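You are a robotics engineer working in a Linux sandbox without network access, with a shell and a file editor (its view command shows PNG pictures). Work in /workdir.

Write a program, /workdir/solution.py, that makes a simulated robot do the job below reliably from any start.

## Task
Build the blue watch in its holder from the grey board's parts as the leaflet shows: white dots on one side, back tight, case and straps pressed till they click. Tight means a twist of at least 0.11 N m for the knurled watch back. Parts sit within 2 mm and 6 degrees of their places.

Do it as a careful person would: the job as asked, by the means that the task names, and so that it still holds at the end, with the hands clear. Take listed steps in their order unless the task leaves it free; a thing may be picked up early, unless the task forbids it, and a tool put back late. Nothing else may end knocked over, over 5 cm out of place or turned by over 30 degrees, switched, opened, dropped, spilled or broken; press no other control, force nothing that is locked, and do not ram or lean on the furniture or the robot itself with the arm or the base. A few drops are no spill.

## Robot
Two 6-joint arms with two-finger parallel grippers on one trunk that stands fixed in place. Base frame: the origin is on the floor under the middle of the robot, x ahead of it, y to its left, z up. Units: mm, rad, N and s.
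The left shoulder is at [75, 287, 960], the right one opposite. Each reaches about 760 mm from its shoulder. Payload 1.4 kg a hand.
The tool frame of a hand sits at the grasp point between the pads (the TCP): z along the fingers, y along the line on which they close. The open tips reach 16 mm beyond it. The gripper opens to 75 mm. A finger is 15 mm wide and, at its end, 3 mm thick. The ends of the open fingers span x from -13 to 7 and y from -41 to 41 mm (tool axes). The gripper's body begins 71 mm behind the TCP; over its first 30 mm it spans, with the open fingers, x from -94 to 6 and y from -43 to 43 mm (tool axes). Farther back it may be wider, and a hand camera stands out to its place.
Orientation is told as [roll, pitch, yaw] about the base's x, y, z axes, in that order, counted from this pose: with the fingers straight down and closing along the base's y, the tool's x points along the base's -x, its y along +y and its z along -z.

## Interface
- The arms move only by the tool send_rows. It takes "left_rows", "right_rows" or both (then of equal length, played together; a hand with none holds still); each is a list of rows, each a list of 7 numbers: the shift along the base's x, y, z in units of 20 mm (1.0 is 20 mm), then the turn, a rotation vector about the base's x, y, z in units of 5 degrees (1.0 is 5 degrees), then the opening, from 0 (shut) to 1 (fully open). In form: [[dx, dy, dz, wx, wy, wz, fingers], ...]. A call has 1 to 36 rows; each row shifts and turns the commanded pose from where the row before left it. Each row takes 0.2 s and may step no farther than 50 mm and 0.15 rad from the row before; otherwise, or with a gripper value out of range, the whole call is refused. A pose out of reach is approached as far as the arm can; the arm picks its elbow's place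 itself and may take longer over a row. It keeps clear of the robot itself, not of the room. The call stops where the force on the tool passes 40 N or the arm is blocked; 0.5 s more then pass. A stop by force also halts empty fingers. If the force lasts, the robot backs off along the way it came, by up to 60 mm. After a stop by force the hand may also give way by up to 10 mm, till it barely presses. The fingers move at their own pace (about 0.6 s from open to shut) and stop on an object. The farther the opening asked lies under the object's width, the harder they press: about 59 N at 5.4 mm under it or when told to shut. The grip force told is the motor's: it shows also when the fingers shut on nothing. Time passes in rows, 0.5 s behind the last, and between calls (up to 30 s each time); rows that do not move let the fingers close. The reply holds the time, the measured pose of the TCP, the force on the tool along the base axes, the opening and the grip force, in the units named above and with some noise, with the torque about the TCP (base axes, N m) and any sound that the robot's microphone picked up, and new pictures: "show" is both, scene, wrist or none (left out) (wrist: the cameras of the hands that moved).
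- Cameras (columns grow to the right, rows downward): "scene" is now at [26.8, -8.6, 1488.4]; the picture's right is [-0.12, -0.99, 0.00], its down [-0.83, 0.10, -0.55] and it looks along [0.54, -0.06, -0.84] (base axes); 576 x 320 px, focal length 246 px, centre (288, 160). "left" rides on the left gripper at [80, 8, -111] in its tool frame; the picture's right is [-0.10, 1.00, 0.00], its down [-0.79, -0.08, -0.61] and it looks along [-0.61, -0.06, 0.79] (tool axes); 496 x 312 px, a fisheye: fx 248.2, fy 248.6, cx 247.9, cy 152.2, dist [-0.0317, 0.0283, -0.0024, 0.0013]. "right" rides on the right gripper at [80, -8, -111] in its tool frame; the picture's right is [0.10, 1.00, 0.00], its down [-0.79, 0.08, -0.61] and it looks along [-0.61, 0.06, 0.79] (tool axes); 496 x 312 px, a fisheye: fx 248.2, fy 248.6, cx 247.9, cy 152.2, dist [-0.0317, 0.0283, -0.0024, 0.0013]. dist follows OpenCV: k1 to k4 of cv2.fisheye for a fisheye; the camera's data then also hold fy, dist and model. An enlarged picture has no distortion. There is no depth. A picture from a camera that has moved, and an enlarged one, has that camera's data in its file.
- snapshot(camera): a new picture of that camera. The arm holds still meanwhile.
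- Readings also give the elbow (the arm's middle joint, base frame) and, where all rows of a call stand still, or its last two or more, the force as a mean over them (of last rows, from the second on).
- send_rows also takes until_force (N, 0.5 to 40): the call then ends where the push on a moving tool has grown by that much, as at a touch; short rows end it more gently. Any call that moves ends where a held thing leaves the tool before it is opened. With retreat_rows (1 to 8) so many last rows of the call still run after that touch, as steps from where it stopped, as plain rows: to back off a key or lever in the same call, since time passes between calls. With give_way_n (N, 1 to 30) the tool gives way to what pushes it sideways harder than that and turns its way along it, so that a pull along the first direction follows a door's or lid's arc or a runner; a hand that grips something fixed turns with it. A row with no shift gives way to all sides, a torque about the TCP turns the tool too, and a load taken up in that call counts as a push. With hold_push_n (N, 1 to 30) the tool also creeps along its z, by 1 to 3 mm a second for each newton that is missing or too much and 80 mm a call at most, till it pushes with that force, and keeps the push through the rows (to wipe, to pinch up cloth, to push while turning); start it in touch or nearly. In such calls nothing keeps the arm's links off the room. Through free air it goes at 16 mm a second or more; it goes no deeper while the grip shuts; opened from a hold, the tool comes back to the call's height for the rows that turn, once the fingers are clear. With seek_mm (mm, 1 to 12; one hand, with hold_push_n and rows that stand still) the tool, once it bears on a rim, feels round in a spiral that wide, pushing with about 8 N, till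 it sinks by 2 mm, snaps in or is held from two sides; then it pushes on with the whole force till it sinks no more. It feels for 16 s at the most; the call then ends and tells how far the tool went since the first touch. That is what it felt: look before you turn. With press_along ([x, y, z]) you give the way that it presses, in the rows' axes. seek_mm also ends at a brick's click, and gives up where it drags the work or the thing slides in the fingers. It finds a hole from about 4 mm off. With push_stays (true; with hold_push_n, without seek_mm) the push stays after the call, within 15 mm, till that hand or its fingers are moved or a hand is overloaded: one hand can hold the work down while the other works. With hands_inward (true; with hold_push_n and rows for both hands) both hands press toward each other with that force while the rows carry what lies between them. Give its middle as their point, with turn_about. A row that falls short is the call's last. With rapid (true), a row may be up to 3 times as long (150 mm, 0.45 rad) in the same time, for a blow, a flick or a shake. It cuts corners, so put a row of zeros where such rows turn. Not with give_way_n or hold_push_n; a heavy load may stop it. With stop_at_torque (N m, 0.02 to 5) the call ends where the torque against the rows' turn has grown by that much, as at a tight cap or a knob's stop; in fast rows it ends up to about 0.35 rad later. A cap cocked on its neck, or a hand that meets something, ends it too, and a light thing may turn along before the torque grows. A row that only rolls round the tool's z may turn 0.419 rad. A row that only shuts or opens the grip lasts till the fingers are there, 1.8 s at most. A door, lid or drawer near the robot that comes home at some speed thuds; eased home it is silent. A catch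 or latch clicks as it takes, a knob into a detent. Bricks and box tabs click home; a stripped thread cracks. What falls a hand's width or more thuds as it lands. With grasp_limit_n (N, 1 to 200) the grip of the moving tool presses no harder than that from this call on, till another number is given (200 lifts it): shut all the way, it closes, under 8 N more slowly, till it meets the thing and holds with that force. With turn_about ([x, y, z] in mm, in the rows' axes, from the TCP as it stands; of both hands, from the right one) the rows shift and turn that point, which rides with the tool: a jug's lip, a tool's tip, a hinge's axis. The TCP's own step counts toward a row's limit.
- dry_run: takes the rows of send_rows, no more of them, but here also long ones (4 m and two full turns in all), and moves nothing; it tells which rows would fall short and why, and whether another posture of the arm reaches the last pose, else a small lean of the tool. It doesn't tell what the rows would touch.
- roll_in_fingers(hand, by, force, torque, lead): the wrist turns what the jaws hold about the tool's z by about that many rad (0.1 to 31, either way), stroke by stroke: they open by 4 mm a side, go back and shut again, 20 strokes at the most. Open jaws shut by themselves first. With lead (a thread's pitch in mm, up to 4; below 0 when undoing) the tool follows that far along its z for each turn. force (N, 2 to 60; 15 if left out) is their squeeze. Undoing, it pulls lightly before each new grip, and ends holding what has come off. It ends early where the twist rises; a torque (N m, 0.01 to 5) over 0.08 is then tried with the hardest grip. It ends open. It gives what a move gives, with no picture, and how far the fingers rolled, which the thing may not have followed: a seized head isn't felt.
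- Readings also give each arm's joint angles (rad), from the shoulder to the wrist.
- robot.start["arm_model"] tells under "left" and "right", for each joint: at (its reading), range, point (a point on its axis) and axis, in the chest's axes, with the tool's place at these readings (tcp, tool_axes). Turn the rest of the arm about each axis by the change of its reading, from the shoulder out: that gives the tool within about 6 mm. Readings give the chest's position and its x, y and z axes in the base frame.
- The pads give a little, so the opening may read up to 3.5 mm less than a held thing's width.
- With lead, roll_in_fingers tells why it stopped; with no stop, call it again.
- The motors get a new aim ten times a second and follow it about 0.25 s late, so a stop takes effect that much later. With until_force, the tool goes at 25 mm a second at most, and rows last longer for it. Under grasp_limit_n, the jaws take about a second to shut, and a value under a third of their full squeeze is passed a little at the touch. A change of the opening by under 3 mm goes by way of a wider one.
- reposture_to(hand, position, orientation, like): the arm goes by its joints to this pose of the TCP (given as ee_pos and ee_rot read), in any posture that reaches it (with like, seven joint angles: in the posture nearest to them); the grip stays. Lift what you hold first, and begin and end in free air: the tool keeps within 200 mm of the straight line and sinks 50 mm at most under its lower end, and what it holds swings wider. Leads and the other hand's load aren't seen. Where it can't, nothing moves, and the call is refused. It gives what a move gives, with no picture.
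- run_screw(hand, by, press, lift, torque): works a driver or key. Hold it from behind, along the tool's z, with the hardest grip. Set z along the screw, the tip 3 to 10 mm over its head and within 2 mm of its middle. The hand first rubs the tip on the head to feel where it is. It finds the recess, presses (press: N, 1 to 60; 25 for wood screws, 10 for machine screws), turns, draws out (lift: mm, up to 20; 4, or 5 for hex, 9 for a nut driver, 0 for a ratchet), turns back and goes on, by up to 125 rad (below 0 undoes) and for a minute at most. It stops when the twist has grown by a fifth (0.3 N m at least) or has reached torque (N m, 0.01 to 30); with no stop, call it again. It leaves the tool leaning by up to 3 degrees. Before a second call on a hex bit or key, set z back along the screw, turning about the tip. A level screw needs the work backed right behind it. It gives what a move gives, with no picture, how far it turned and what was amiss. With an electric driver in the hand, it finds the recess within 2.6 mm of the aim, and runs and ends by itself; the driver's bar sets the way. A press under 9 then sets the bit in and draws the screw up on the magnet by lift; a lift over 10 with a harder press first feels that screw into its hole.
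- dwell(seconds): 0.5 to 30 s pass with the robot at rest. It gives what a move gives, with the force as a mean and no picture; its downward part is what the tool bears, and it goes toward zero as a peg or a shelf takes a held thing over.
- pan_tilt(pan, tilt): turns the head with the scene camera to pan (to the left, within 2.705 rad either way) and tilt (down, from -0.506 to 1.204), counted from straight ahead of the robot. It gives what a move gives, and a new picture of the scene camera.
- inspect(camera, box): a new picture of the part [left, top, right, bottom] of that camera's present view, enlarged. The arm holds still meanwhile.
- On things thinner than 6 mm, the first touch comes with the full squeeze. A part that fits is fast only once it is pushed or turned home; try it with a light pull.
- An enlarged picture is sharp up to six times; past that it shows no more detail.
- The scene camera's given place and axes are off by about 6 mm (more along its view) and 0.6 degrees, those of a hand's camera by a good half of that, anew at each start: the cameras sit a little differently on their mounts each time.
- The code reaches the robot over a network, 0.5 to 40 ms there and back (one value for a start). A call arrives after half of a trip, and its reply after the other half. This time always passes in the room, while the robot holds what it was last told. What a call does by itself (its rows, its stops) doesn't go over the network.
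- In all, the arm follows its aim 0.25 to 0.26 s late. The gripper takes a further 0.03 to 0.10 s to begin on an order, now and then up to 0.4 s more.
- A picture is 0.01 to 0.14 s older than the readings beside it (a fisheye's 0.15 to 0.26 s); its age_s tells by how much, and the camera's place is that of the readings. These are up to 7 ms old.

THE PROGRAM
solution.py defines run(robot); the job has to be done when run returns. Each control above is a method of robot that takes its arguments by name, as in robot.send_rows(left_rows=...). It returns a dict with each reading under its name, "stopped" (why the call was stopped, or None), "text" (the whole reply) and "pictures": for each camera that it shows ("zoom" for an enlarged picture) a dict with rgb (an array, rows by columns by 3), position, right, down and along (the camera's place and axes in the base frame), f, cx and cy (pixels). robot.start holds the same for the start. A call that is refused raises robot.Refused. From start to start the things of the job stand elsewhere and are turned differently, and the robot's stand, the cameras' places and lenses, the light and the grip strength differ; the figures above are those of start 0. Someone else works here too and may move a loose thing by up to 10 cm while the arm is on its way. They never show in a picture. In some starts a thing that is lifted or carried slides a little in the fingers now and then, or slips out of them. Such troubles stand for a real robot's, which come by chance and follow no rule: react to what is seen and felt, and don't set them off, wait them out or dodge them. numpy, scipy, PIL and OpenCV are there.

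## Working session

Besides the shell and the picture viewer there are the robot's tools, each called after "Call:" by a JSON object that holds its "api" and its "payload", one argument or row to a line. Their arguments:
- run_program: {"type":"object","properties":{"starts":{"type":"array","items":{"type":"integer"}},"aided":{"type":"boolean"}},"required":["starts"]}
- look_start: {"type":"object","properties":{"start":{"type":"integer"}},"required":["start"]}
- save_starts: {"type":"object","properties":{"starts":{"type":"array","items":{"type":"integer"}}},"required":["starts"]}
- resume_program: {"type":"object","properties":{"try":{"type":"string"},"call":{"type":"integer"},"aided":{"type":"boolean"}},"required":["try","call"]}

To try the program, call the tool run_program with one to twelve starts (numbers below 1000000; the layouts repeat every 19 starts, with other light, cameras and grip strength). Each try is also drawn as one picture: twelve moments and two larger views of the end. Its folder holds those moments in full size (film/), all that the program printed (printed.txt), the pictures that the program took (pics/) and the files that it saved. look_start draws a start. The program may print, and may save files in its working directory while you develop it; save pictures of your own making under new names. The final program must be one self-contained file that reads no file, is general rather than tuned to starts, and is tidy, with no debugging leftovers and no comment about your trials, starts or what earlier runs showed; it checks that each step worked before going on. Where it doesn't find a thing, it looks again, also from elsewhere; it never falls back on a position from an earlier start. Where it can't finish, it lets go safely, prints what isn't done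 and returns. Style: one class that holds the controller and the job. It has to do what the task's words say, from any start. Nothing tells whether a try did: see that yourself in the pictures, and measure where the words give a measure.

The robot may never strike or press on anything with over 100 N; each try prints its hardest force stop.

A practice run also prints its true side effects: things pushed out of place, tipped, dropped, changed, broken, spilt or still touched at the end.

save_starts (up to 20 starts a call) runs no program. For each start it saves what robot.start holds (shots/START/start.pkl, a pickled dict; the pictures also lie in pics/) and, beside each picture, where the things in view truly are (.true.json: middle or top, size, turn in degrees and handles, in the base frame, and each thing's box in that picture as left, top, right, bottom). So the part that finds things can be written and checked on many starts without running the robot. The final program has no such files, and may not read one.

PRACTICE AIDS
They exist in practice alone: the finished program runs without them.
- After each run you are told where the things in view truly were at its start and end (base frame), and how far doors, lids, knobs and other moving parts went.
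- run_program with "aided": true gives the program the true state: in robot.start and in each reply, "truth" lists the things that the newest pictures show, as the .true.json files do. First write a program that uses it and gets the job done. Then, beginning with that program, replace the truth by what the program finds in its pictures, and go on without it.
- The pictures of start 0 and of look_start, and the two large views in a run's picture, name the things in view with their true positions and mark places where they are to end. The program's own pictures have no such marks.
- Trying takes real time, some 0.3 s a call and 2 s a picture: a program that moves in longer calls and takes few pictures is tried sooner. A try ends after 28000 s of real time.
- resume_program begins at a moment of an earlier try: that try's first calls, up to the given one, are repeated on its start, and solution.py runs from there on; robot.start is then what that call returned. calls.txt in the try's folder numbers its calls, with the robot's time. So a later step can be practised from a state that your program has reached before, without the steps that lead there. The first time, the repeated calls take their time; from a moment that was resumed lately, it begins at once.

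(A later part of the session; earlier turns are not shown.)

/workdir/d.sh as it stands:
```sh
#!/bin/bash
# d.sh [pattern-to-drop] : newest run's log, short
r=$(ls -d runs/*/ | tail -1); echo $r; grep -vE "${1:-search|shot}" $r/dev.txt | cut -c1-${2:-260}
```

```bash
cd /workdir && ls && ls runs | tail -5 && ./d.sh | tail -80
```

```text
__pycache__
bun.py
cal_fing.py
cal_fing2.py
cal_h2.py
cal_h3.py
cal_holder.py
cal_p2.py
cal_p3.py
cal_parts.py
d.sh
dev.py
devv.py
e1.py
e10.py
e11.py
e12.py
e13.py
e2.py
e3.py
e4.py
e5.py
e6.py
e7.py
e8.py
e9.py
eng.py
explib.py
hooks.py
kin.py
mk.sh
models.py
mont.py
pics
runs
shots
solution.py
src
start0
t1.py
t2.py
t3.py
t4.py
t5.py
t_col.py
t_col2.py
t_scene.py
tmp
v.py
vz.py
x0.py
x1.py
x2.py
x3.py
x4.py
x5.py
x6.py
x7.py
xl.py
ylib.py
025_start2
026_start2
027_start2
028_start2
029_start2
  settle True in 2: miss [ 0.39 -0.93  1.29  0.67  0.   -0.1 ] F -0.4
  seen [-0.27  2.02  4.65 -0.64 -0.08  0.27] case [0. 0. 0.] rpy[0. 0. 0.]
  settle True in 6: miss [ 0.42 -0.4   0.99  0.99  0.25  0.77] F -0.3
  seen [-0.56  1.03  4.49 -0.96 -0.23 -0.67] case [0. 0. 0.] rpy[0. 0. 0.]
  settle True in 7: miss [ 0.26 -0.01  0.86  1.18 -0.32 -2.97] F -1.1
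  seen [ 0.09 -0.27  5.11 -1.09  0.4   2.9 ] case [0. 0. 0.] rpy[0. 0. 0.]
  release [409.96 158.26 799.93] rpy[-1.1  0.4  2.7] F -1.1
  moved in release [-0.   0.3  0.1  0.   0.1 -0. ]
lies_right bezel @call 58 t=88.2
  seen  case [0. 0. 0.] rpy[0. 0. 0.]
  seen  case [0. 0. 0.] rpy[0. 0. 0.]
  RESULT True seat [409.87 158.52 794.83] rpy[ 0.   0.  -0.2] true (64, [410.0, 160.0, 798.0], -133.0, 0)
  plan left inf
  plan right 6.5
take right case @call 68 t=112.4
  plan right 6.5
  plan right 6.5
  settle True in 1: miss [ 0.55  0.66  0.48  0.02 -0.42 -0.48] F 0.7
  settle True in 4: miss [ 0.35 -0.41 -0.08 -0.26 -0.4   0.03] F 0.0
  held [ 1.01  0.   22.58] rpy[-179.7    0.3  -50.1] w 38.7 51.3 tool [ 482.45 -366.47  841.07] rpy[ 0.6  0.  60.7] true (82, [475.0, -374.0, 825.0], -159.0, 1)
put_down @call 82 t=135.1
  release [341.27  61.21 783.16] rpy[-0.3 -1.  15.3] F 3.0
  moved in release [-0.   0.5 -1.   0.1 -0.1 -0.1]
  plan left 0.3
take left case @call 98 t=165.9
  plan left 0.3
  plan left 0.0
  settle True in 1: miss [-0.51 -0.91  0.   -0.2  -0.37 -0.04] F 0.3
  settle True in 1: miss [-0.69 -0.25 -0.38  0.08 -0.41 -0.04] F -0.2
  held [ 0.87  0.   22.36] rpy[-179.9    0.4   90. ] w 38.9 51.0 tool [334.66  55.86 841.71] rpy[ -0.5   0.1 -74.1] true (110, [337.0, 60.0, 824.0], -74.0, 0)
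drop_in case @call 110 t=183.5
  seen [-2.88 -1.66 19.86  0.23  0.2  -0.74] case [0. 0. 0.] rpy[0. 0. 0.]
  settle True in 12: miss [-0.63  0.23  1.02 -0.09  0.05 -0.17] F -0.1
  seen [0.43 0.21 4.94 0.17 0.26 0.1 ] case [0. 0. 0.] rpy[0. 0. 0.]
  release [410.3  158.74 801.48] rpy[ 0.2  0.3 -0.1] F -0.1
  moved in release [-0.3 -0.1  0.1  0.1  0.1  0.1]
lies_right case @call 129 t=203.4
  seen  case [0. 0. 0.] rpy[0. 0. 0.]
  seen  case [0. 0. 0.] rpy[0. 0. 0.]
  RESULT True seat [410.11 158.55 796.54] rpy[ 0.   0.  -0.2] true (136, [410.0, 160.0, 804.0], -90.0, 0)
press case @call 136 t=213.9
  seen  case [ 0.24  0.02 -0.  ] rpy[ 0.   0.  -0.1]
  settle True in 4: miss [-1.86  0.68 -4.08 -0.18  0.01  0.02] F 0.6
  seen  case [ 0.24  0.02 -0.  ] rpy[ 0.   0.  -0.1]
  call 149 send_rows t=228.8 stopped: None {'heard': 'snap'} [-1.5, 0.1, 3.8]
  clicked True
  plan left inf
  plan right 4.7
take right display @call 154 t=238.7
  plan right 4.7
  plan right 4.7
  settle True in 3: miss [ 0.16 -0.12  0.21 -0.52 -0.54  0.18] F 0.1
  settle True in 3: miss [-0.35  0.01  0.38 -0.84 -0.23  0.18] F -0.5
  held [ 0.37  0.   17.49] rpy[179.2  -0.1  89.8] w 33.6 51.5 tool [ 518.13 -204.41  841.21] rpy[ -0.3   0.9 -90.5] true (172, [512.0, -210.0, 829.0], -90.0, 0)
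put_down @call 172 t=273.4
  release [343.27  82.3  783.75] rpy[ 0.2 -0.6 45.1] F 3.0
  moved in release [ 1.9  1.9  0.4  0.6 -0.4  0. ]
  plan left 0.0
take left display @call 188 t=301.3
  plan left 0.0
  plan left 0.0
  settle True in 2: miss [ 0.4   0.44  0.44 -0.09 -0.25 -0.47] F 0.4
  settle True in 3: miss [-0.14  0.12  0.25  0.09  0.13  0.32] F 0.2
  held [ 0.92  0.   17.23] rpy[-179.8    0.1   89.8] w 33.6 51.1 tool [337.05  71.85 842.52] rpy[ -0.1  -0.1 -45.9] true (203, [339.0, 76.0, 828.0], -45.0, 1)
drop_in display @call 203 t=320.4
  seen [-2.33 -1.97 26.31  0.67  0.58  0.41] case [0.19 0.44 0.  ] rpy[0. 0. 0.]
  settle True in 10: miss [ 0.36  0.21  0.81 -0.04  0.01  0.1 ] F 0.6
  seen [-0.43  0.05 12.33  0.13 -0.04  0.21] case [ 0.24  0.43 -0.01] rpy[ 0.   0.  -0.2]
  release [409.7  159.   809.81] rpy[ 0.1 -0.  -0.2] F 0.6
  moved in release [ 0.7 -0.5  0.8  0.  -0.2  0. ]
lies_right display @call 218 t=336.7
  seen  case [ 0.18  0.41 -0.06] rpy[-0.  -0.1 -0.2]
  seen  case [ 0.15  0.3  -0.02] rpy[ 0.1  0.  -0.1]
  RESULT False seat [410.03 158.81 797.47] rpy[ 0.1  0.  -0.3] true (225, [411.0, 161.0, 803.0], -89.0, 6)
  plan left 1.6
take left display @call 225 t=347.3
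  plan left 1.6
  plan left 1.4
  settle True in 4: miss [-0.38  0.16  0.21  1.12 -0.29 -0.31] F -0.1
  settle True in 3: miss [ 0.44 -0.41 -0.33  1.19 -0.19 -0.08] F 0.3
```

```bash
cd /workdir && cat src/d_job.py
```

```text
# ----------------------------------------------------------------------------------- the job

def part(width, tips, home, seat, entry, play, proud=0.0, press=None, grip=0.0, middle=0.0, turns=range(0, 360, 15)):
    """How a part is handled.

    width: between the fingers. tips: height of the fingertips over its underside. home: its rest
    on the board. seat: its pose in the holder. entry: the height over the seat at which it, or
    the fingers, meet the watch. play: how far off it may be let go. proud: how high it stands
    till it is pressed or screwed home. press: the height and the opening at which the fingertips
    press it. grip, middle: where along its y the left and the right hand take it. turns: the
    angles from which it can be taken.
    """
    return SimpleNamespace(width=width, tips=tips, home=home and pose((*home, 14)), seat=seat, entry=entry, play=play,
                           proud=proud, press=press, grip=grip, middle=middle, turns=turns)


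STRAP = dict(entry=4.4, play=0.35, proud=1.5, press=(4.2, 13.0), grip=-2.5, turns=(90, 270))
PARTS = {
    'bezel': part(42, 1.0, (55.5, 85), pose((0, 0, 13.44)), entry=3.5, play=0.8),
    'case': part(40.3, 6.5, None, pose((0, 0, 15.15)), entry=3.8, play=0.5, proud=1.7, press=(11.9, 35.0),
                 turns=[a + b for a in (90, 270) for b in range(-40, 41, 10)]),
    'display': part(35, 1.5, (55.5, -85), pose((0, 0, 16.1)), entry=9.8, play=0.45),
    'ring': part(35, 1.5, (-11.5, 85), pose((0, 0, 20.25)), entry=5.9, play=0.6),
    'back': part(41.8, 2.8, (-11.5, 10), pose((0, 0, 24.71)), entry=2.3, play=0.4, proud=1.1),
    'buckle strap': part(20, 0.8, (-12, -40), pose((0, -32.07, 21.15)), middle=-34, **STRAP),
    'holed strap': part(20, 0.8, (-62, 20), pose((0, 32.07, 21.15), 180), middle=-45, **STRAP),
}
TWIST, PITCH = 0.15, 0.75           # N m asked for the back, and its thread's mm a turn
HANDS = {'left': 'holder', 'right': 'board'}                            # what each arm takes its bearings from
PARKED = {'left': pose((260, 500, 980), 0, -10) @ DOWN, 'right': pose((220, -530, 980), -40, -10) @ DOWN}
TABLE = 780.0
FEET = {'holder': 1.7, 'board': 0.0}                                    # heights of their frames over the table
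TABLE_IN_FRONT = 90.0               # from the holder's middle to the table's edge
CARRY_HEIGHT = TABLE + 62           # of the TCP: just over all that lies about, so that a slip does no harm
FULL_OPENING, SPARE = 75.0, 11.0    # the widest opening, and how much wider than a part the fingers go
TOUCH, HARDEST_PRESS = 7.0, 28.0    # N; the first is more than the joints' friction shows
STICTION = np.array([0.004, 0.009, 0.006, 0.006, 0.006, 0.005])         # how far each joint may trail its command
JOINT_SCATTER = np.array([0.004, 0.002, 0.002, 0.0015, 0.0015, 0.002])  # the first joint also has play
LYING_FLAT = (10, 10, 0.3, 0.2, 0.2, 10)
HAND_BODY = np.vstack([lattice([-94, -44, 6], [-43, 0, 43], [-71, -101]), lattice([60, 105], [-25, 25], [-90, -130])])


def hand_points(width):
    """Points on the fingers, the gripper's body and its camera."""
    tips = np.vstack([FINGER_SECTIONS[0] + share * (FINGER_SECTIONS[1] - FINGER_SECTIONS[0]) for share in (0, 0.25, 0.5, 1)])
    return np.vstack([*on_fingers(np.vstack([tips, (tips[:2] + tips[2:4]) / 2]), width), HAND_BODY])


def grasp(name, along, turn, lean):
    """The tool's pose on a part. It leans about the line on which the fingers close, one corner lowest."""
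    contact = np.clip(0.6 - lean / 4, -3.5, 4.8)
    low_corner = max((6 - contact) * -np.sin(np.radians(lean)), (contact + 4.8) * np.sin(np.radians(lean)))
    return pose((0, along, PARTS[name].tips + low_corner), turn, lean) @ DOWN @ pose((-contact, 0, -16))


def best_change(miss, slopes):
    """The joint change that takes a miss under 1 most surely, given that a joint which moves at all jumps."""
    best = np.inf, None
    for used in lattice(*[(0, 1)] * 6)[1:]:
        change = np.linalg.lstsq(slopes * used, miss, rcond=None)[0] * used
        scatter = used * (JOINT_SCATTER ** 2 + np.maximum(0.004 - np.abs(change), 0) ** 2)
        left = norm(miss - slopes @ change)
        best = min(best, (left ** 2 + scatter @ (slopes ** 2).sum(0) + 1000 * (left > 0.9), change), key=lambda found: found[0])
    return best[1]


class WatchBuilder:
    """The controller of both arms and the job that they do."""

    def __init__(self, robot):
        self.robot, self.reply = robot, robot.start
        self.offsets = {hand: np.zeros(6) for hand in HANDS}        # true joint angles minus read ones
        self.mounts = {hand: inv(self.reading(hand)) @ camera_pose(robot.start['pictures'][hand]) for hand in HANDS}
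        self.leads = {hand: np.zeros(6) for hand in HANDS}          # commanded joint angles minus read ones
        self.openings = {hand: FULL_OPENING for hand in HANDS}
        self.scene_picture = robot.start['pictures']['scene']
        self.edge = None                                            # x of the table's front edge
        self.places = {}                                            # poses of the things that lie about
        self.built = []                                             # the parts put into the holder
        self.case_shift = np.eye(4)                                 # how the case lies off its seat
        self.held = None                                            # the hand, its part and that part's pose in it
        self.clicked = False                                        # whether the newest part was heard to click

    # ---- moving

    def call(self, control, **arguments):
        reply = getattr(self.robot, control)(**arguments)
        self.clicked |= any(word in str(reply.get('heard')) for word in ('snap', 'click'))
        if control != 'inspect':
            self.reply = reply
        return reply

    def reading(self, hand):
        """The tool's pose as read. The joint angles tell its turn more finely than its own reading does."""
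        side, angles = 1 if hand == 'right' else -1, np.delete(self.reply[hand + '_joint angles'], 2)
        tool = forward(hand, (angles - (0, 0, 0, 0, np.pi / 2, 0)) * (side, 1, 1, 1, -side, -side))
        tool[:3, 3] = self.reply[hand + '_ee_pos']
        return tool

    def joints(self, hand):
        return inverse(hand, self.reading(hand))[0] + self.offsets[hand]

    def tool(self, hand):
        return forward(hand, self.joints(hand))

    def push(self, hand):
        """The force with which the tool bears down."""
        return self.reply[hand + '_wrist_force'][2]

    def correct(self, hand, change):
        """Takes up that the tool truly stands off its reckoned pose by a change."""
        self.offsets[hand] += inverse(hand, change @ self.tool(hand))[0] - self.joints(hand)

    def send(self, hand, steps):
        """Sends steps (shifts and rotation vectors) as rows, and raises if they fail or the held part is lost."""
        rows = [[*(step[:3] / 20), *(np.degrees(step[3:]) / 5), self.openings[hand] / FULL_OPENING] for step in steps]
        for first in range(0, len(rows), 36):
            self.call('send_rows', show='none', **{hand + '_rows': np.array(rows[first:first + 36]).tolist()})
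            if self.held and self.held.hand == hand and self.reply[hand + '_width'] < PARTS[self.held.name].width - 8:
                name, self.held = self.held.name, None
                raise RuntimeError(f'the {name} slipped out of the {hand} hand')
            if self.reply['stopped']:
                raise RuntimeError(f'the {hand} arm was {self.reply["stopped"]}')

    def follow(self, hand, path, pace=25.0, still=2):
        """Moves through joint angles. The command keeps the lead over the arm that it has now."""
        steps, last = [], forward(hand, self.joints(hand) - self.offsets[hand])
        for q in path:
            goal = forward(hand, q - self.offsets[hand])
            step = difference(goal, last)
            count = int(max(norm(step[:3]) / pace, norm(step[3:]) / 0.13)) + 1
            steps, last = steps + [step / count] * count, goal
        self.send(hand, steps + [np.zeros(6)] * still)
        self.leads[hand] = np.clip(self.leads[hand] + path[-1] - self.joints(hand), -STICTION, STICTION)

    def move(self, hand, goal, pace=25.0, still=2):
        self.follow(hand, [inverse(hand, goal)[0]], pace, still)

    def rise(self, hand, height):
        """Goes straight up till the TCP is at least at a height."""
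        start = self.tool(hand)
        for _ in range(4):
            if self.tool(hand)[2, 3] > height - 4:
                return
            self.move(hand, raised(start, height - start[2, 3]), pace=12, still=1)

    def travel(self, hand, goal):
        """Rises clear of the things, swings over by the joints and sinks to the goal."""
        self.rise(hand, CARRY_HEIGHT)
        start, above = self.tool(hand), raised(goal, max(CARRY_HEIGHT - goal[2, 3], 0))
        q0, q1 = self.joints(hand), inverse(hand, above)[0]
        path = []
        for share in np.linspace(0, 1, int(np.abs(q1 - q0).max() / 0.1) + 2)[1:]:
            between = forward(hand, q0 + share * (q1 - q0))
            lowest = start[2, 3] + share * (above[2, 3] - start[2, 3])
            path.append(inverse(hand, raised(between, max(lowest - between[2, 3], 0)))[0])
        self.follow(hand, path, pace=40)
        self.settle(hand, above, 3, 4)
        if above[2, 3] > goal[2, 3] + 1:
            self.settle(hand, goal, 2.5, 2.5)

    def settle(self, hand, goal, sideways, upright, degrees=1.5, point=(0, 0, 16), above=0.0, tries=25):
        """Corrects the command until a point of the tool rests within the tolerances of its goal.

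        The joints stick and then jump, so each step moves only those that promise a gain. With a
        height above, the point stops that much short, on the arc by which the shoulder alone
        would bring it down to the goal.
        """
        at = pose(point)
        scale = 1 / np.r_[sideways, sideways, upright, np.radians(degrees) * np.ones(3)]
        for count in range(tries + 1):
            q = self.joints(hand)
            now = forward(hand, q) @ at
            slopes = np.array([difference(forward(hand, q + step) @ at, now) * 1000 for step in np.eye(6) / 1000]).T
            miss = difference(goal @ at, now)
            if above:
                arc = slopes[:, 1] / slopes[2, 1] - np.eye(6)[2]
                miss, slopes = miss - arc * miss[2] + np.eye(6)[2] * above, slopes - np.outer(arc, slopes[2])
            miss, slopes = miss * scale, slopes * scale[:, None]
            there = max(norm(miss[:2]), abs(miss[2]), norm(miss[3:])) < 1
            if there or count == tries or self.push(hand) > TOUCH:
                return there
            change = best_change(miss, slopes)
            way, lead = np.sign(change), self.leads[hand]
            slack = np.maximum(0.6 * STICTION - way * lead, 0)
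            self.follow(hand, [q + way * (slack + np.maximum(np.abs(change) - 0.003, 0.0015))], pace=8, still=1)

    def turn_shoulder(self, angle):
        """Lowers the left hand by its shoulder alone, which leaves the other joints stuck where they are."""
        self.follow('left', [self.joints('left') + np.eye(6)[1] * angle], still=1)

    def set_fingers(self, hand, opening):
        self.openings[hand] = opening
        self.send(hand, [np.zeros(6)] * 3)

    def park(self, hand):
        if norm(self.tool(hand)[:3, 3] - PARKED[hand][:3, 3]) > 30:
            self.rise(hand, CARRY_HEIGHT + 40)
            self.travel(hand, PARKED[hand])

    # ---- looking

    def scene_view(self, centre, width):
        """The scene camera's enlarged picture, so many of its pixels wide, around a point."""
        whole = self.scene_picture
        size = np.array(whole['rgb'].shape[1::-1])
        x, y, z = apply(inv(camera_pose(whole)), np.array([centre], float))[0]
        extent = size * width / size[0]
        corner = np.clip(np.array([whole['cx'], whole['cy']]) + whole['f'] * np.array([x, y]) / z - extent / 2, 0, size - extent)
        picture = self.call('inspect', camera='scene', box=np.r_[corner, corner + extent].tolist())['pictures']['zoom']
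        return make_view(picture, camera_pose(picture), 15)

    def hand_view(self, hand, centre, radius, masked=True):
        """A hand camera's enlarged picture of a ball around a point."""
        whole, tool = self.robot.start['pictures'][hand], self.tool(hand)
        camera = tool @ self.mounts[hand]
        size = np.array(whole['rgb'].shape[1::-1])
        ray = apply(inv(camera), np.array([centre], float))[0]
        aside = ray[:2] / norm(ray[:2]) * np.arctan2(norm(ray[:2]), ray[2])
        extent = np.clip(2 * whole['f'] * np.arctan(radius / norm(ray)), size[0] / 6, size[1])
        corner = np.clip(np.array([whole['cx'], whole['cy']]) + whole['f'] * aside - extent / 2, 0, size - extent)
        picture = self.call('inspect', camera=hand, box=np.r_[corner, corner + extent].tolist())['pictures']['zoom']
        view = make_view(picture, camera, 5)
        if masked:
            mask_fingers(view, tool, self.reply[hand + '_width'])
        return view

    def seat(self, name):
        """Where a part belongs: the bezel and the case in the holder, the others on the case as it lies."""
        return self.places['holder'] @ (np.eye(4) if name == 'bezel' else self.case_shift) @ PARTS[name].seat

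    def things(self, without=()):
        """The shapes and poses of all that lies on the table or in the holder."""
        poses = {**self.places, **{name: self.seat(name) for name in self.built}}
        return [(SHAPES[name], where) for name, where in poses.items() if name not in without]

    def hiding(self, where, *names):
        """The parts, other than the named ones, that may hide a thing at a pose."""
        others = [(thing, place) for thing, place in self.things((*names, 'board', 'leaflet', 'holder'))
                  if norm(place[:2, 3] - where[:2, 3]) < 150]
        if self.held and self.held.name not in names:
            others.append((SHAPES[self.held.name], self.tool(self.held.hand) @ self.held.pose))
        return others

    def survey(self):
        """Finds the holder, the board and the leaflet with the scene camera."""
        for hand in HANDS:
            self.park(hand)
        for pan, tilt, width in ((0, 1.05, 330), (0, 0.95, 420), (0.4, 1.0, 420), (-0.4, 1.0, 420)):
            self.scene_picture = self.call('pan_tilt', pan=pan, tilt=tilt)['pictures']['scene']
            centre = apply(pose(yaw=np.degrees(pan)), np.array([[520, 0, TABLE]]))[0]
            views = [self.scene_view(centre, width)]
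            found = {name: search(views, SHAPES[name], [pose(centre + (0, 0, foot), yaw) for yaw in range(0, 360, 6)],
                                  (200, 400), LYING_FLAT, tries=4) for name, foot in FEET.items()}
            if min(score for _, score in found.values()) > 1.4:
                self.places.update({name: levelled(where) for name, (where, _) in found.items()})
< truncated lines 258-366 >
...ng, tool = SHAPES[self.held.name], self.tool(self.held.hand)
        known = tool @ self.held.pose
        where, score = search([view], thing, [known], 2.5, (2, 2, 2, 2, 2, 2), tries=1)
        if score < 1.3:
            pivot = tool @ pose((0, 0, 14))
            guesses = [pivot @ pose((0, 0, z), pitch=lean) @ inv(pivot) @ known for z in spread(4, 2) for lean in spread(20, 5)]
            where, score = better((where, score), search([view], thing, guesses, 10, (3, 3, 3, 4, 4, 4)))
        if score > 0.9:
            self.held.pose = inv(tool) @ where
        return score > 0.9

    def see_watch(self, name, reach):
        """Looks at a part's seat, and measures the holder, the case in it and a held part in that one picture."""
        centre = (self.seat(name) + self.seat('case'))[:3, 3] / 2
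        if self.held:
            centre[2] = (self.tool('left') @ self.held.pose)[2, 3] - 4
        view = self.hand_view('left', centre, 62)
        if not self.register('left', 'holder', view, reach):
            raise RuntimeError('the holder is not where it was')
        if self.held and not self.see_held(view):
            raise RuntimeError(f'the {name} does not sit in the fingers as it should')
        if 'case' in self.built and name != 'case':
            seat = inv(self.places['holder']) @ self.seat('case')
            seat = self.places['holder'] @ pose((*seat[:2, 3], PARTS['case'].seat[2, 3]), yaw_of(seat))
            shape_name, left_out = ('closed case', ('case', 'back')) if 'strap' in name else ('case', ('case',))
            where = fit([view], SHAPES[shape_name], seat, (0.7, 0.7, 0.2, 0.15, 0.15, 1), self.hiding(seat, *left_out))
            self.case_shift = inv(self.places['holder']) @ where @ inv(PARTS['case'].seat)
        return view

    # ---- planning

    def strain(self, hand, tools):
        """A cost for each tool pose that grows toward the end of the arm's reach and of the wrist's range."""
        cost = 0
        for height in (0, 40):
            q, spare = inverse(hand, raised(tools, height))
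            room = (WRIST_LIMITS - np.abs(q - self.offsets[hand])[..., 3:]).min(-1)
            cost = np.maximum(cost, np.where((spare < 5) | (room < 0.05), np.inf,
                                             4 * ramp(spare, 25, 5) ** 2 + 4 * ramp(room, 0.3, 0.05) ** 2))
        return cost

    def clearance(self, points, without):
        """For each set of points, the least distance to the things."""
        least = np.full(points.shape[:-2], np.inf)
        for thing, where in self.things(without):
            local = apply(inv(where), points)
            near = (np.maximum(thing.low - local, local - thing.high).max(-1) < 30).any(-1)
            least[near] = np.minimum(least[near], distance(thing.solids, local[near]).min(-1))
        return least

    def crowding(self, name, tools):
        """A cost for how near the open hand comes to other things on its way down to each pose."""
        points = apply(tools, hand_points(PARTS[name].width + SPARE)) + (0, 0, 3)
        return (30 * ramp(self.clearance(points, (name,)), 2, -3) + 2 * ramp(self.clearance(points + (0, 0, 8), (name,)), 9, 2)
                + 10 * ramp(self.clearance(points[:, -len(HAND_BODY):], ()), 25, 0))

    def grasps(self, hand, name):
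        """The ways in which a hand can hold a part, as poses of the tool on it, and their costs."""
        spec = PARTS[name]
        if hand == 'right':
            ways = lattice(spec.turns, range(-35, 26, 5))
            return np.array([grasp(name, spec.middle, *way) for way in ways]), (ways[:, 1] / 20) ** 2
        square = -90 - yaw_of(spec.seat)
        ways = lattice([square] if SHAPES[name].turns else spec.turns, range(0, -26, -5))
        at_seat = self.seat(name) @ np.array([grasp(name, spec.grip, square, lean) for _, lean in ways])
        return np.array([grasp(name, spec.grip, *way) for way in ways]), (ways[:, 1] / 20) ** 2 + self.strain(hand, at_seat)

    def relays(self, name):
        """Free poses for a part on the table, and what it costs to get it from each into the left hand."""
        rows = lattice(self.edge + np.array([22, 30, 45, 65, 90]), [self.places['board'][1, 3] - 210, *spread(180, 20)],
                       range(0, 360, 15))
        spots = np.array([pose((x, y, TABLE), yaw) for x, y, yaw in rows]) @ pose((0, -PARTS[name].middle, 0))
        outline = apply(spots, thinned(SHAPES[name].edges[:, :3], 80))
        room, brink = self.clearance(outline, (name,)), outline[..., 0].min(-1) - self.edge
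        free = (room > 11) & (brink > 0)
        spots, cost = spots[free], (4 * ramp(room, 30, 11) ** 2 + 4 * ramp(brink, 20, 0) ** 2)[free]
        tools, grasp_cost = self.grasps('left', name)
        direct = cost + (grasp_cost + self.strain('left', spots[:, None] @ tools)).min(1)
        tools, grasp_cost = self.grasps('right', name)
        strain = self.strain('right', spots[:, None] @ tools)
        regrasped = cost + 8 + (grasp_cost + strain + (strain + direct[:, None]).min(0)).min(1)
        return spots, np.minimum(np.minimum(direct, regrasped), cost + 60)

    def plan(self, hand, name):
        """The best grasp on a part where it lies, and its cost."""
        tools, cost = self.grasps(hand, name)
        cost = cost + self.strain(hand, self.places[name] @ tools) + self.crowding(name, self.places[name] @ tools)
        if hand == 'right' and cost.min() < np.inf:
            tools, cost = tools[cost < np.inf], cost[cost < np.inf]
            spots, onward = self.relays(name)
            cost += (onward[:, None] + self.strain(hand, spots[:, None] @ tools)).min(0)
        return tools[cost.argmin()], cost.min()

    # ---- handling

    def take(self, hand, name):
        """Grips a lying part and lifts it."""
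        self.openings[hand] = PARTS[name].width + SPARE
        for height, reach in ((45, 25), (14, 8)):
            tool, cost = self.plan(hand, name)
            if cost == np.inf:
                raise RuntimeError(f'the {hand} hand cannot get at the {name}')
            self.travel(hand, raised(self.places[name] @ tool, height))
            self.see(hand, name, reach)
        goal = self.places[name] @ tool
        self.settle(hand, raised(goal, 4), 1.2, 2)
        self.settle(hand, goal, 1.0, 0.8)
        self.set_fingers(hand, 0.0)
        if abs(self.reply[hand + '_width'] - PARTS[name].width + 1.5) > 3:
            self.set_fingers(hand, PARTS[name].width + SPARE)
            raise RuntimeError(f'the {hand} hand missed the {name}')
        where = inv(self.tool(hand)) @ self.places.pop(name)
        centred = pose((0, -where[1, 3], 0)) @ where
        if not SHAPES[name].turns:
            centred = centred @ pose(yaw=yaw_of(inv(centred) @ DOWN) + 90)
        self.held = SimpleNamespace(hand=hand, name=name, pose=centred)
        self.rise(hand, CARRY_HEIGHT)

    def let_go(self):
        hand, name, where = self.held.hand, self.held.name, self.tool(self.held.hand) @ self.held.pose
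        self.held = None
        self.set_fingers(hand, PARTS[name].width + SPARE - 2)
        return where

    def put_down(self):
        """Sets the held part on the table, feeling for it, and takes the hand out of the way."""
        hand, name = self.held.hand, self.held.name
        spots, cost = self.relays(name)
        tools = spots @ inv(self.held.pose)
        spot = spots[(cost + self.strain(hand, tools) + self.crowding(name, tools)).argmin()]
        self.travel(hand, raised(spot, 30) @ inv(self.held.pose))
        self.see_held(self.hand_view(hand, (self.tool(hand) @ self.held.pose)[:3, 3], SHAPES[name].size))
        self.settle(hand, raised(spot, 12) @ inv(self.held.pose), 2, 3)
        for _ in range(8):
            before = self.tool(hand)
            self.move(hand, raised(before, -5), pace=3, still=1)
            if before[2, 3] - self.tool(hand)[2, 3] < 2 and self.push(hand) > TOUCH / 2:
                break
        self.move(hand, raised(self.tool(hand), max(self.push(hand), 0)), still=1)
        where = self.let_go()
        self.places[name] = pose((*where[:2, 3], TABLE), yaw_of(where))
        self.park(hand)

    def fetch(self, name):
        """Gets a part into the left hand, by way of the right one where that is needed."""
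        if name not in self.places:
            raise RuntimeError(f'the {name} is not to be seen')
        for _ in range(3):
            cost = self.plan('left', name)[1]
            if cost < 12 or cost < self.plan('right', name)[1] + 8:
                break
            self.park('left')
            self.take('right', name)
            self.put_down()
        self.take('left', name)

    # ---- building

    def drop_in(self, name):
        """Brings the held part to rest just over what guides it into its seat, and lets it go."""
        spec = PARTS[name]
        degrees = np.array([2.3, 2.3, 1.8 if SHAPES[name].turns else 10])
        self.travel('left', raised(self.seat(name), spec.entry + 14) @ inv(self.held.pose))
        self.see_watch(name, 15)
        for count in range(14):
            limits = (0.8 * spec.play, 1.3, degrees) if count else (1.2, 1.5, 0.8)
            goal = raised(self.seat(name), spec.entry + 2.3) @ inv(self.held.pose)
            self.settle('left', goal, *limits, self.held.pose[:3, 3], tries=12)
            self.see_watch(name, 5)
            miss = difference(self.tool('left') @ self.held.pose, self.seat(name))
            if norm(miss[:2]) < spec.play + 0.02 * count and miss[2] < spec.entry + 4.5 and norm(np.degrees(miss[3:]) / degrees) < 1.1:
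                self.let_go()
                self.built.append(name)
                self.clicked = False
                return
        raise RuntimeError(f'the {name} does not come to rest over its seat')

    def lies_right(self, name):
        """Looks from two sides whether a part lies in its seat. If not, it counts as lying about again."""
        thing, proud, views = SHAPES[name], PARTS[name].proud, []
        self.rise('left', CARRY_HEIGHT)
        self.openings['left'] = 65.0
        for yaw, back in ((-20, 35), (-90, 0)):
            over = self.places['holder'] @ pose(PARTS[name].seat[:3, 3] * (1, 0.5, 0) + (0, 0, 62), yaw)
            self.travel('left', over @ pose((-back, 0, 0), pitch=-5) @ DOWN)
            views.append(self.see_watch(name, 12))
        seat = self.seat(name)
        others = self.hiding(seat, name)
        seated, score = search(views, thing, [seat, raised(seat, proud)], 1.5, (1, 1, 1, 1, 1, 2), others, 1)
        guesses = [seat @ pose((0, 0, z), 0, pitch, roll) for z in (2, 5, 8) for pitch in spread(8, 8) for roll in spread(8, 8)]
        where, score = better((seated, score + 0.08), search(views, thing, guesses, 8, (2, 2, 2, 4, 4, 4), others))
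        miss = difference(where, seat)
        if score > 1.15 and norm(miss[:2]) < 1.9 and miss[2] < proud + 1.2 and norm(miss[3:5]) < 0.06 and abs(miss[5]) < 0.09:
            if name == 'case':
                self.case_shift = inv(self.places['holder']) @ pose((*where[:2, 3], seat[2, 3]), yaw_of(where)) @ inv(PARTS[name].seat)
            return True
        self.built.remove(name)
        if score < 1.15:
            raise RuntimeError(f'the {name} is not to be seen in the holder')
        self.places[name] = where
        return False

    def press(self, name):
        """Presses a part with both fingertips, harder and harder, till it clicks."""
        top, self.openings['left'] = PARTS[name].press
        tools, cost = self.grasps('left', name)
        tool = raised(tools[cost.argmin()], top + PARTS[name].proud - PARTS[name].tips)
        self.travel('left', raised(self.seat(name) @ tool, 9))
        for _ in range(2):
            self.see_watch(name, 8)
            self.settle('left', self.seat(name) @ tool, 0.6, 2, above=4)
        turned = 0
        while not self.clicked and self.push('left') < HARDEST_PRESS and turned < 0.22:
            self.turn_shoulder(0.008)
            turned += 0.008
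        self.turn_shoulder(-turned - 0.02)

    def screw(self):
        """Turns the back till the twist has risen to what is asked twice running, with a new aim in between."""
        stops = 0
        for count in range(12):
            tool = pose((0, 0, 3.4), -90) @ DOWN @ pose((0, 0, -16))
            self.openings['left'] = PARTS['back'].width + SPARE
            if not count:
                self.travel('left', raised(self.seat('back') @ tool, 10))
            self.settle('left', raised(self.seat('back') @ tool, 4), 2, 3)
            self.see_watch('back', 8)
            self.settle('left', self.seat('back') @ tool, 0.6, 0.8, 0.8)
            self.call('roll_in_fingers', hand='left', by=3.0, force=15, torque=TWIST, lead=PITCH)
            stops = stops + 1 if 'torque' in str(self.reply['stopped']) else 0
            if stops == 2:
                return
        raise RuntimeError('the back does not get tight')

    def mount(self, name):
        """Does one step of the leaflet, going on from where an earlier attempt at it ended."""
        for _ in range(4):
            if name not in self.built:
                self.fetch(name)
                self.drop_in(name)
            if PARTS[name].press and self.clicked:
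                return
            if not self.lies_right(name):
                continue
            if name == 'back':
                return self.screw()
            if not PARTS[name].press:
                return
            self.press(name)
        if not (name in self.built and self.clicked):
            raise RuntimeError(f'the {name} does not go home')

    def take_stock(self):
        """Frees the hands, and finds the things and the arms' true poses anew."""
        self.survey()
        if self.held:
            self.put_down()
        for hand in HANDS:
            self.calibrate(hand)
        self.spot_on_rests()
        for name in PARTS:
            if name not in self.built and name not in self.places:
                self.spot(name)

    def withdraw(self):
        """Puts down what is still held and takes both hands away."""
        for _ in range(3):
            try:
                if self.held:
                    self.put_down()
                for hand in HANDS:
                    self.park(hand)
                return
            except (RuntimeError, self.robot.Refused) as mishap:
                print(f'While withdrawing, {mishap}.')

    def build(self):
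        todo = list(PARTS)
        for _ in range(10):
            try:
                self.take_stock()
                while todo:
                    self.mount(todo[0])
                    todo.pop(0)
                break
            except (RuntimeError, self.robot.Refused) as mishap:
                print(f'Looking again, since {mishap}.')
        self.withdraw()
        print(f'Not done: {", ".join(todo)}.' if todo else 'The watch is built.')


def run(robot):
    WatchBuilder(robot).build()
```

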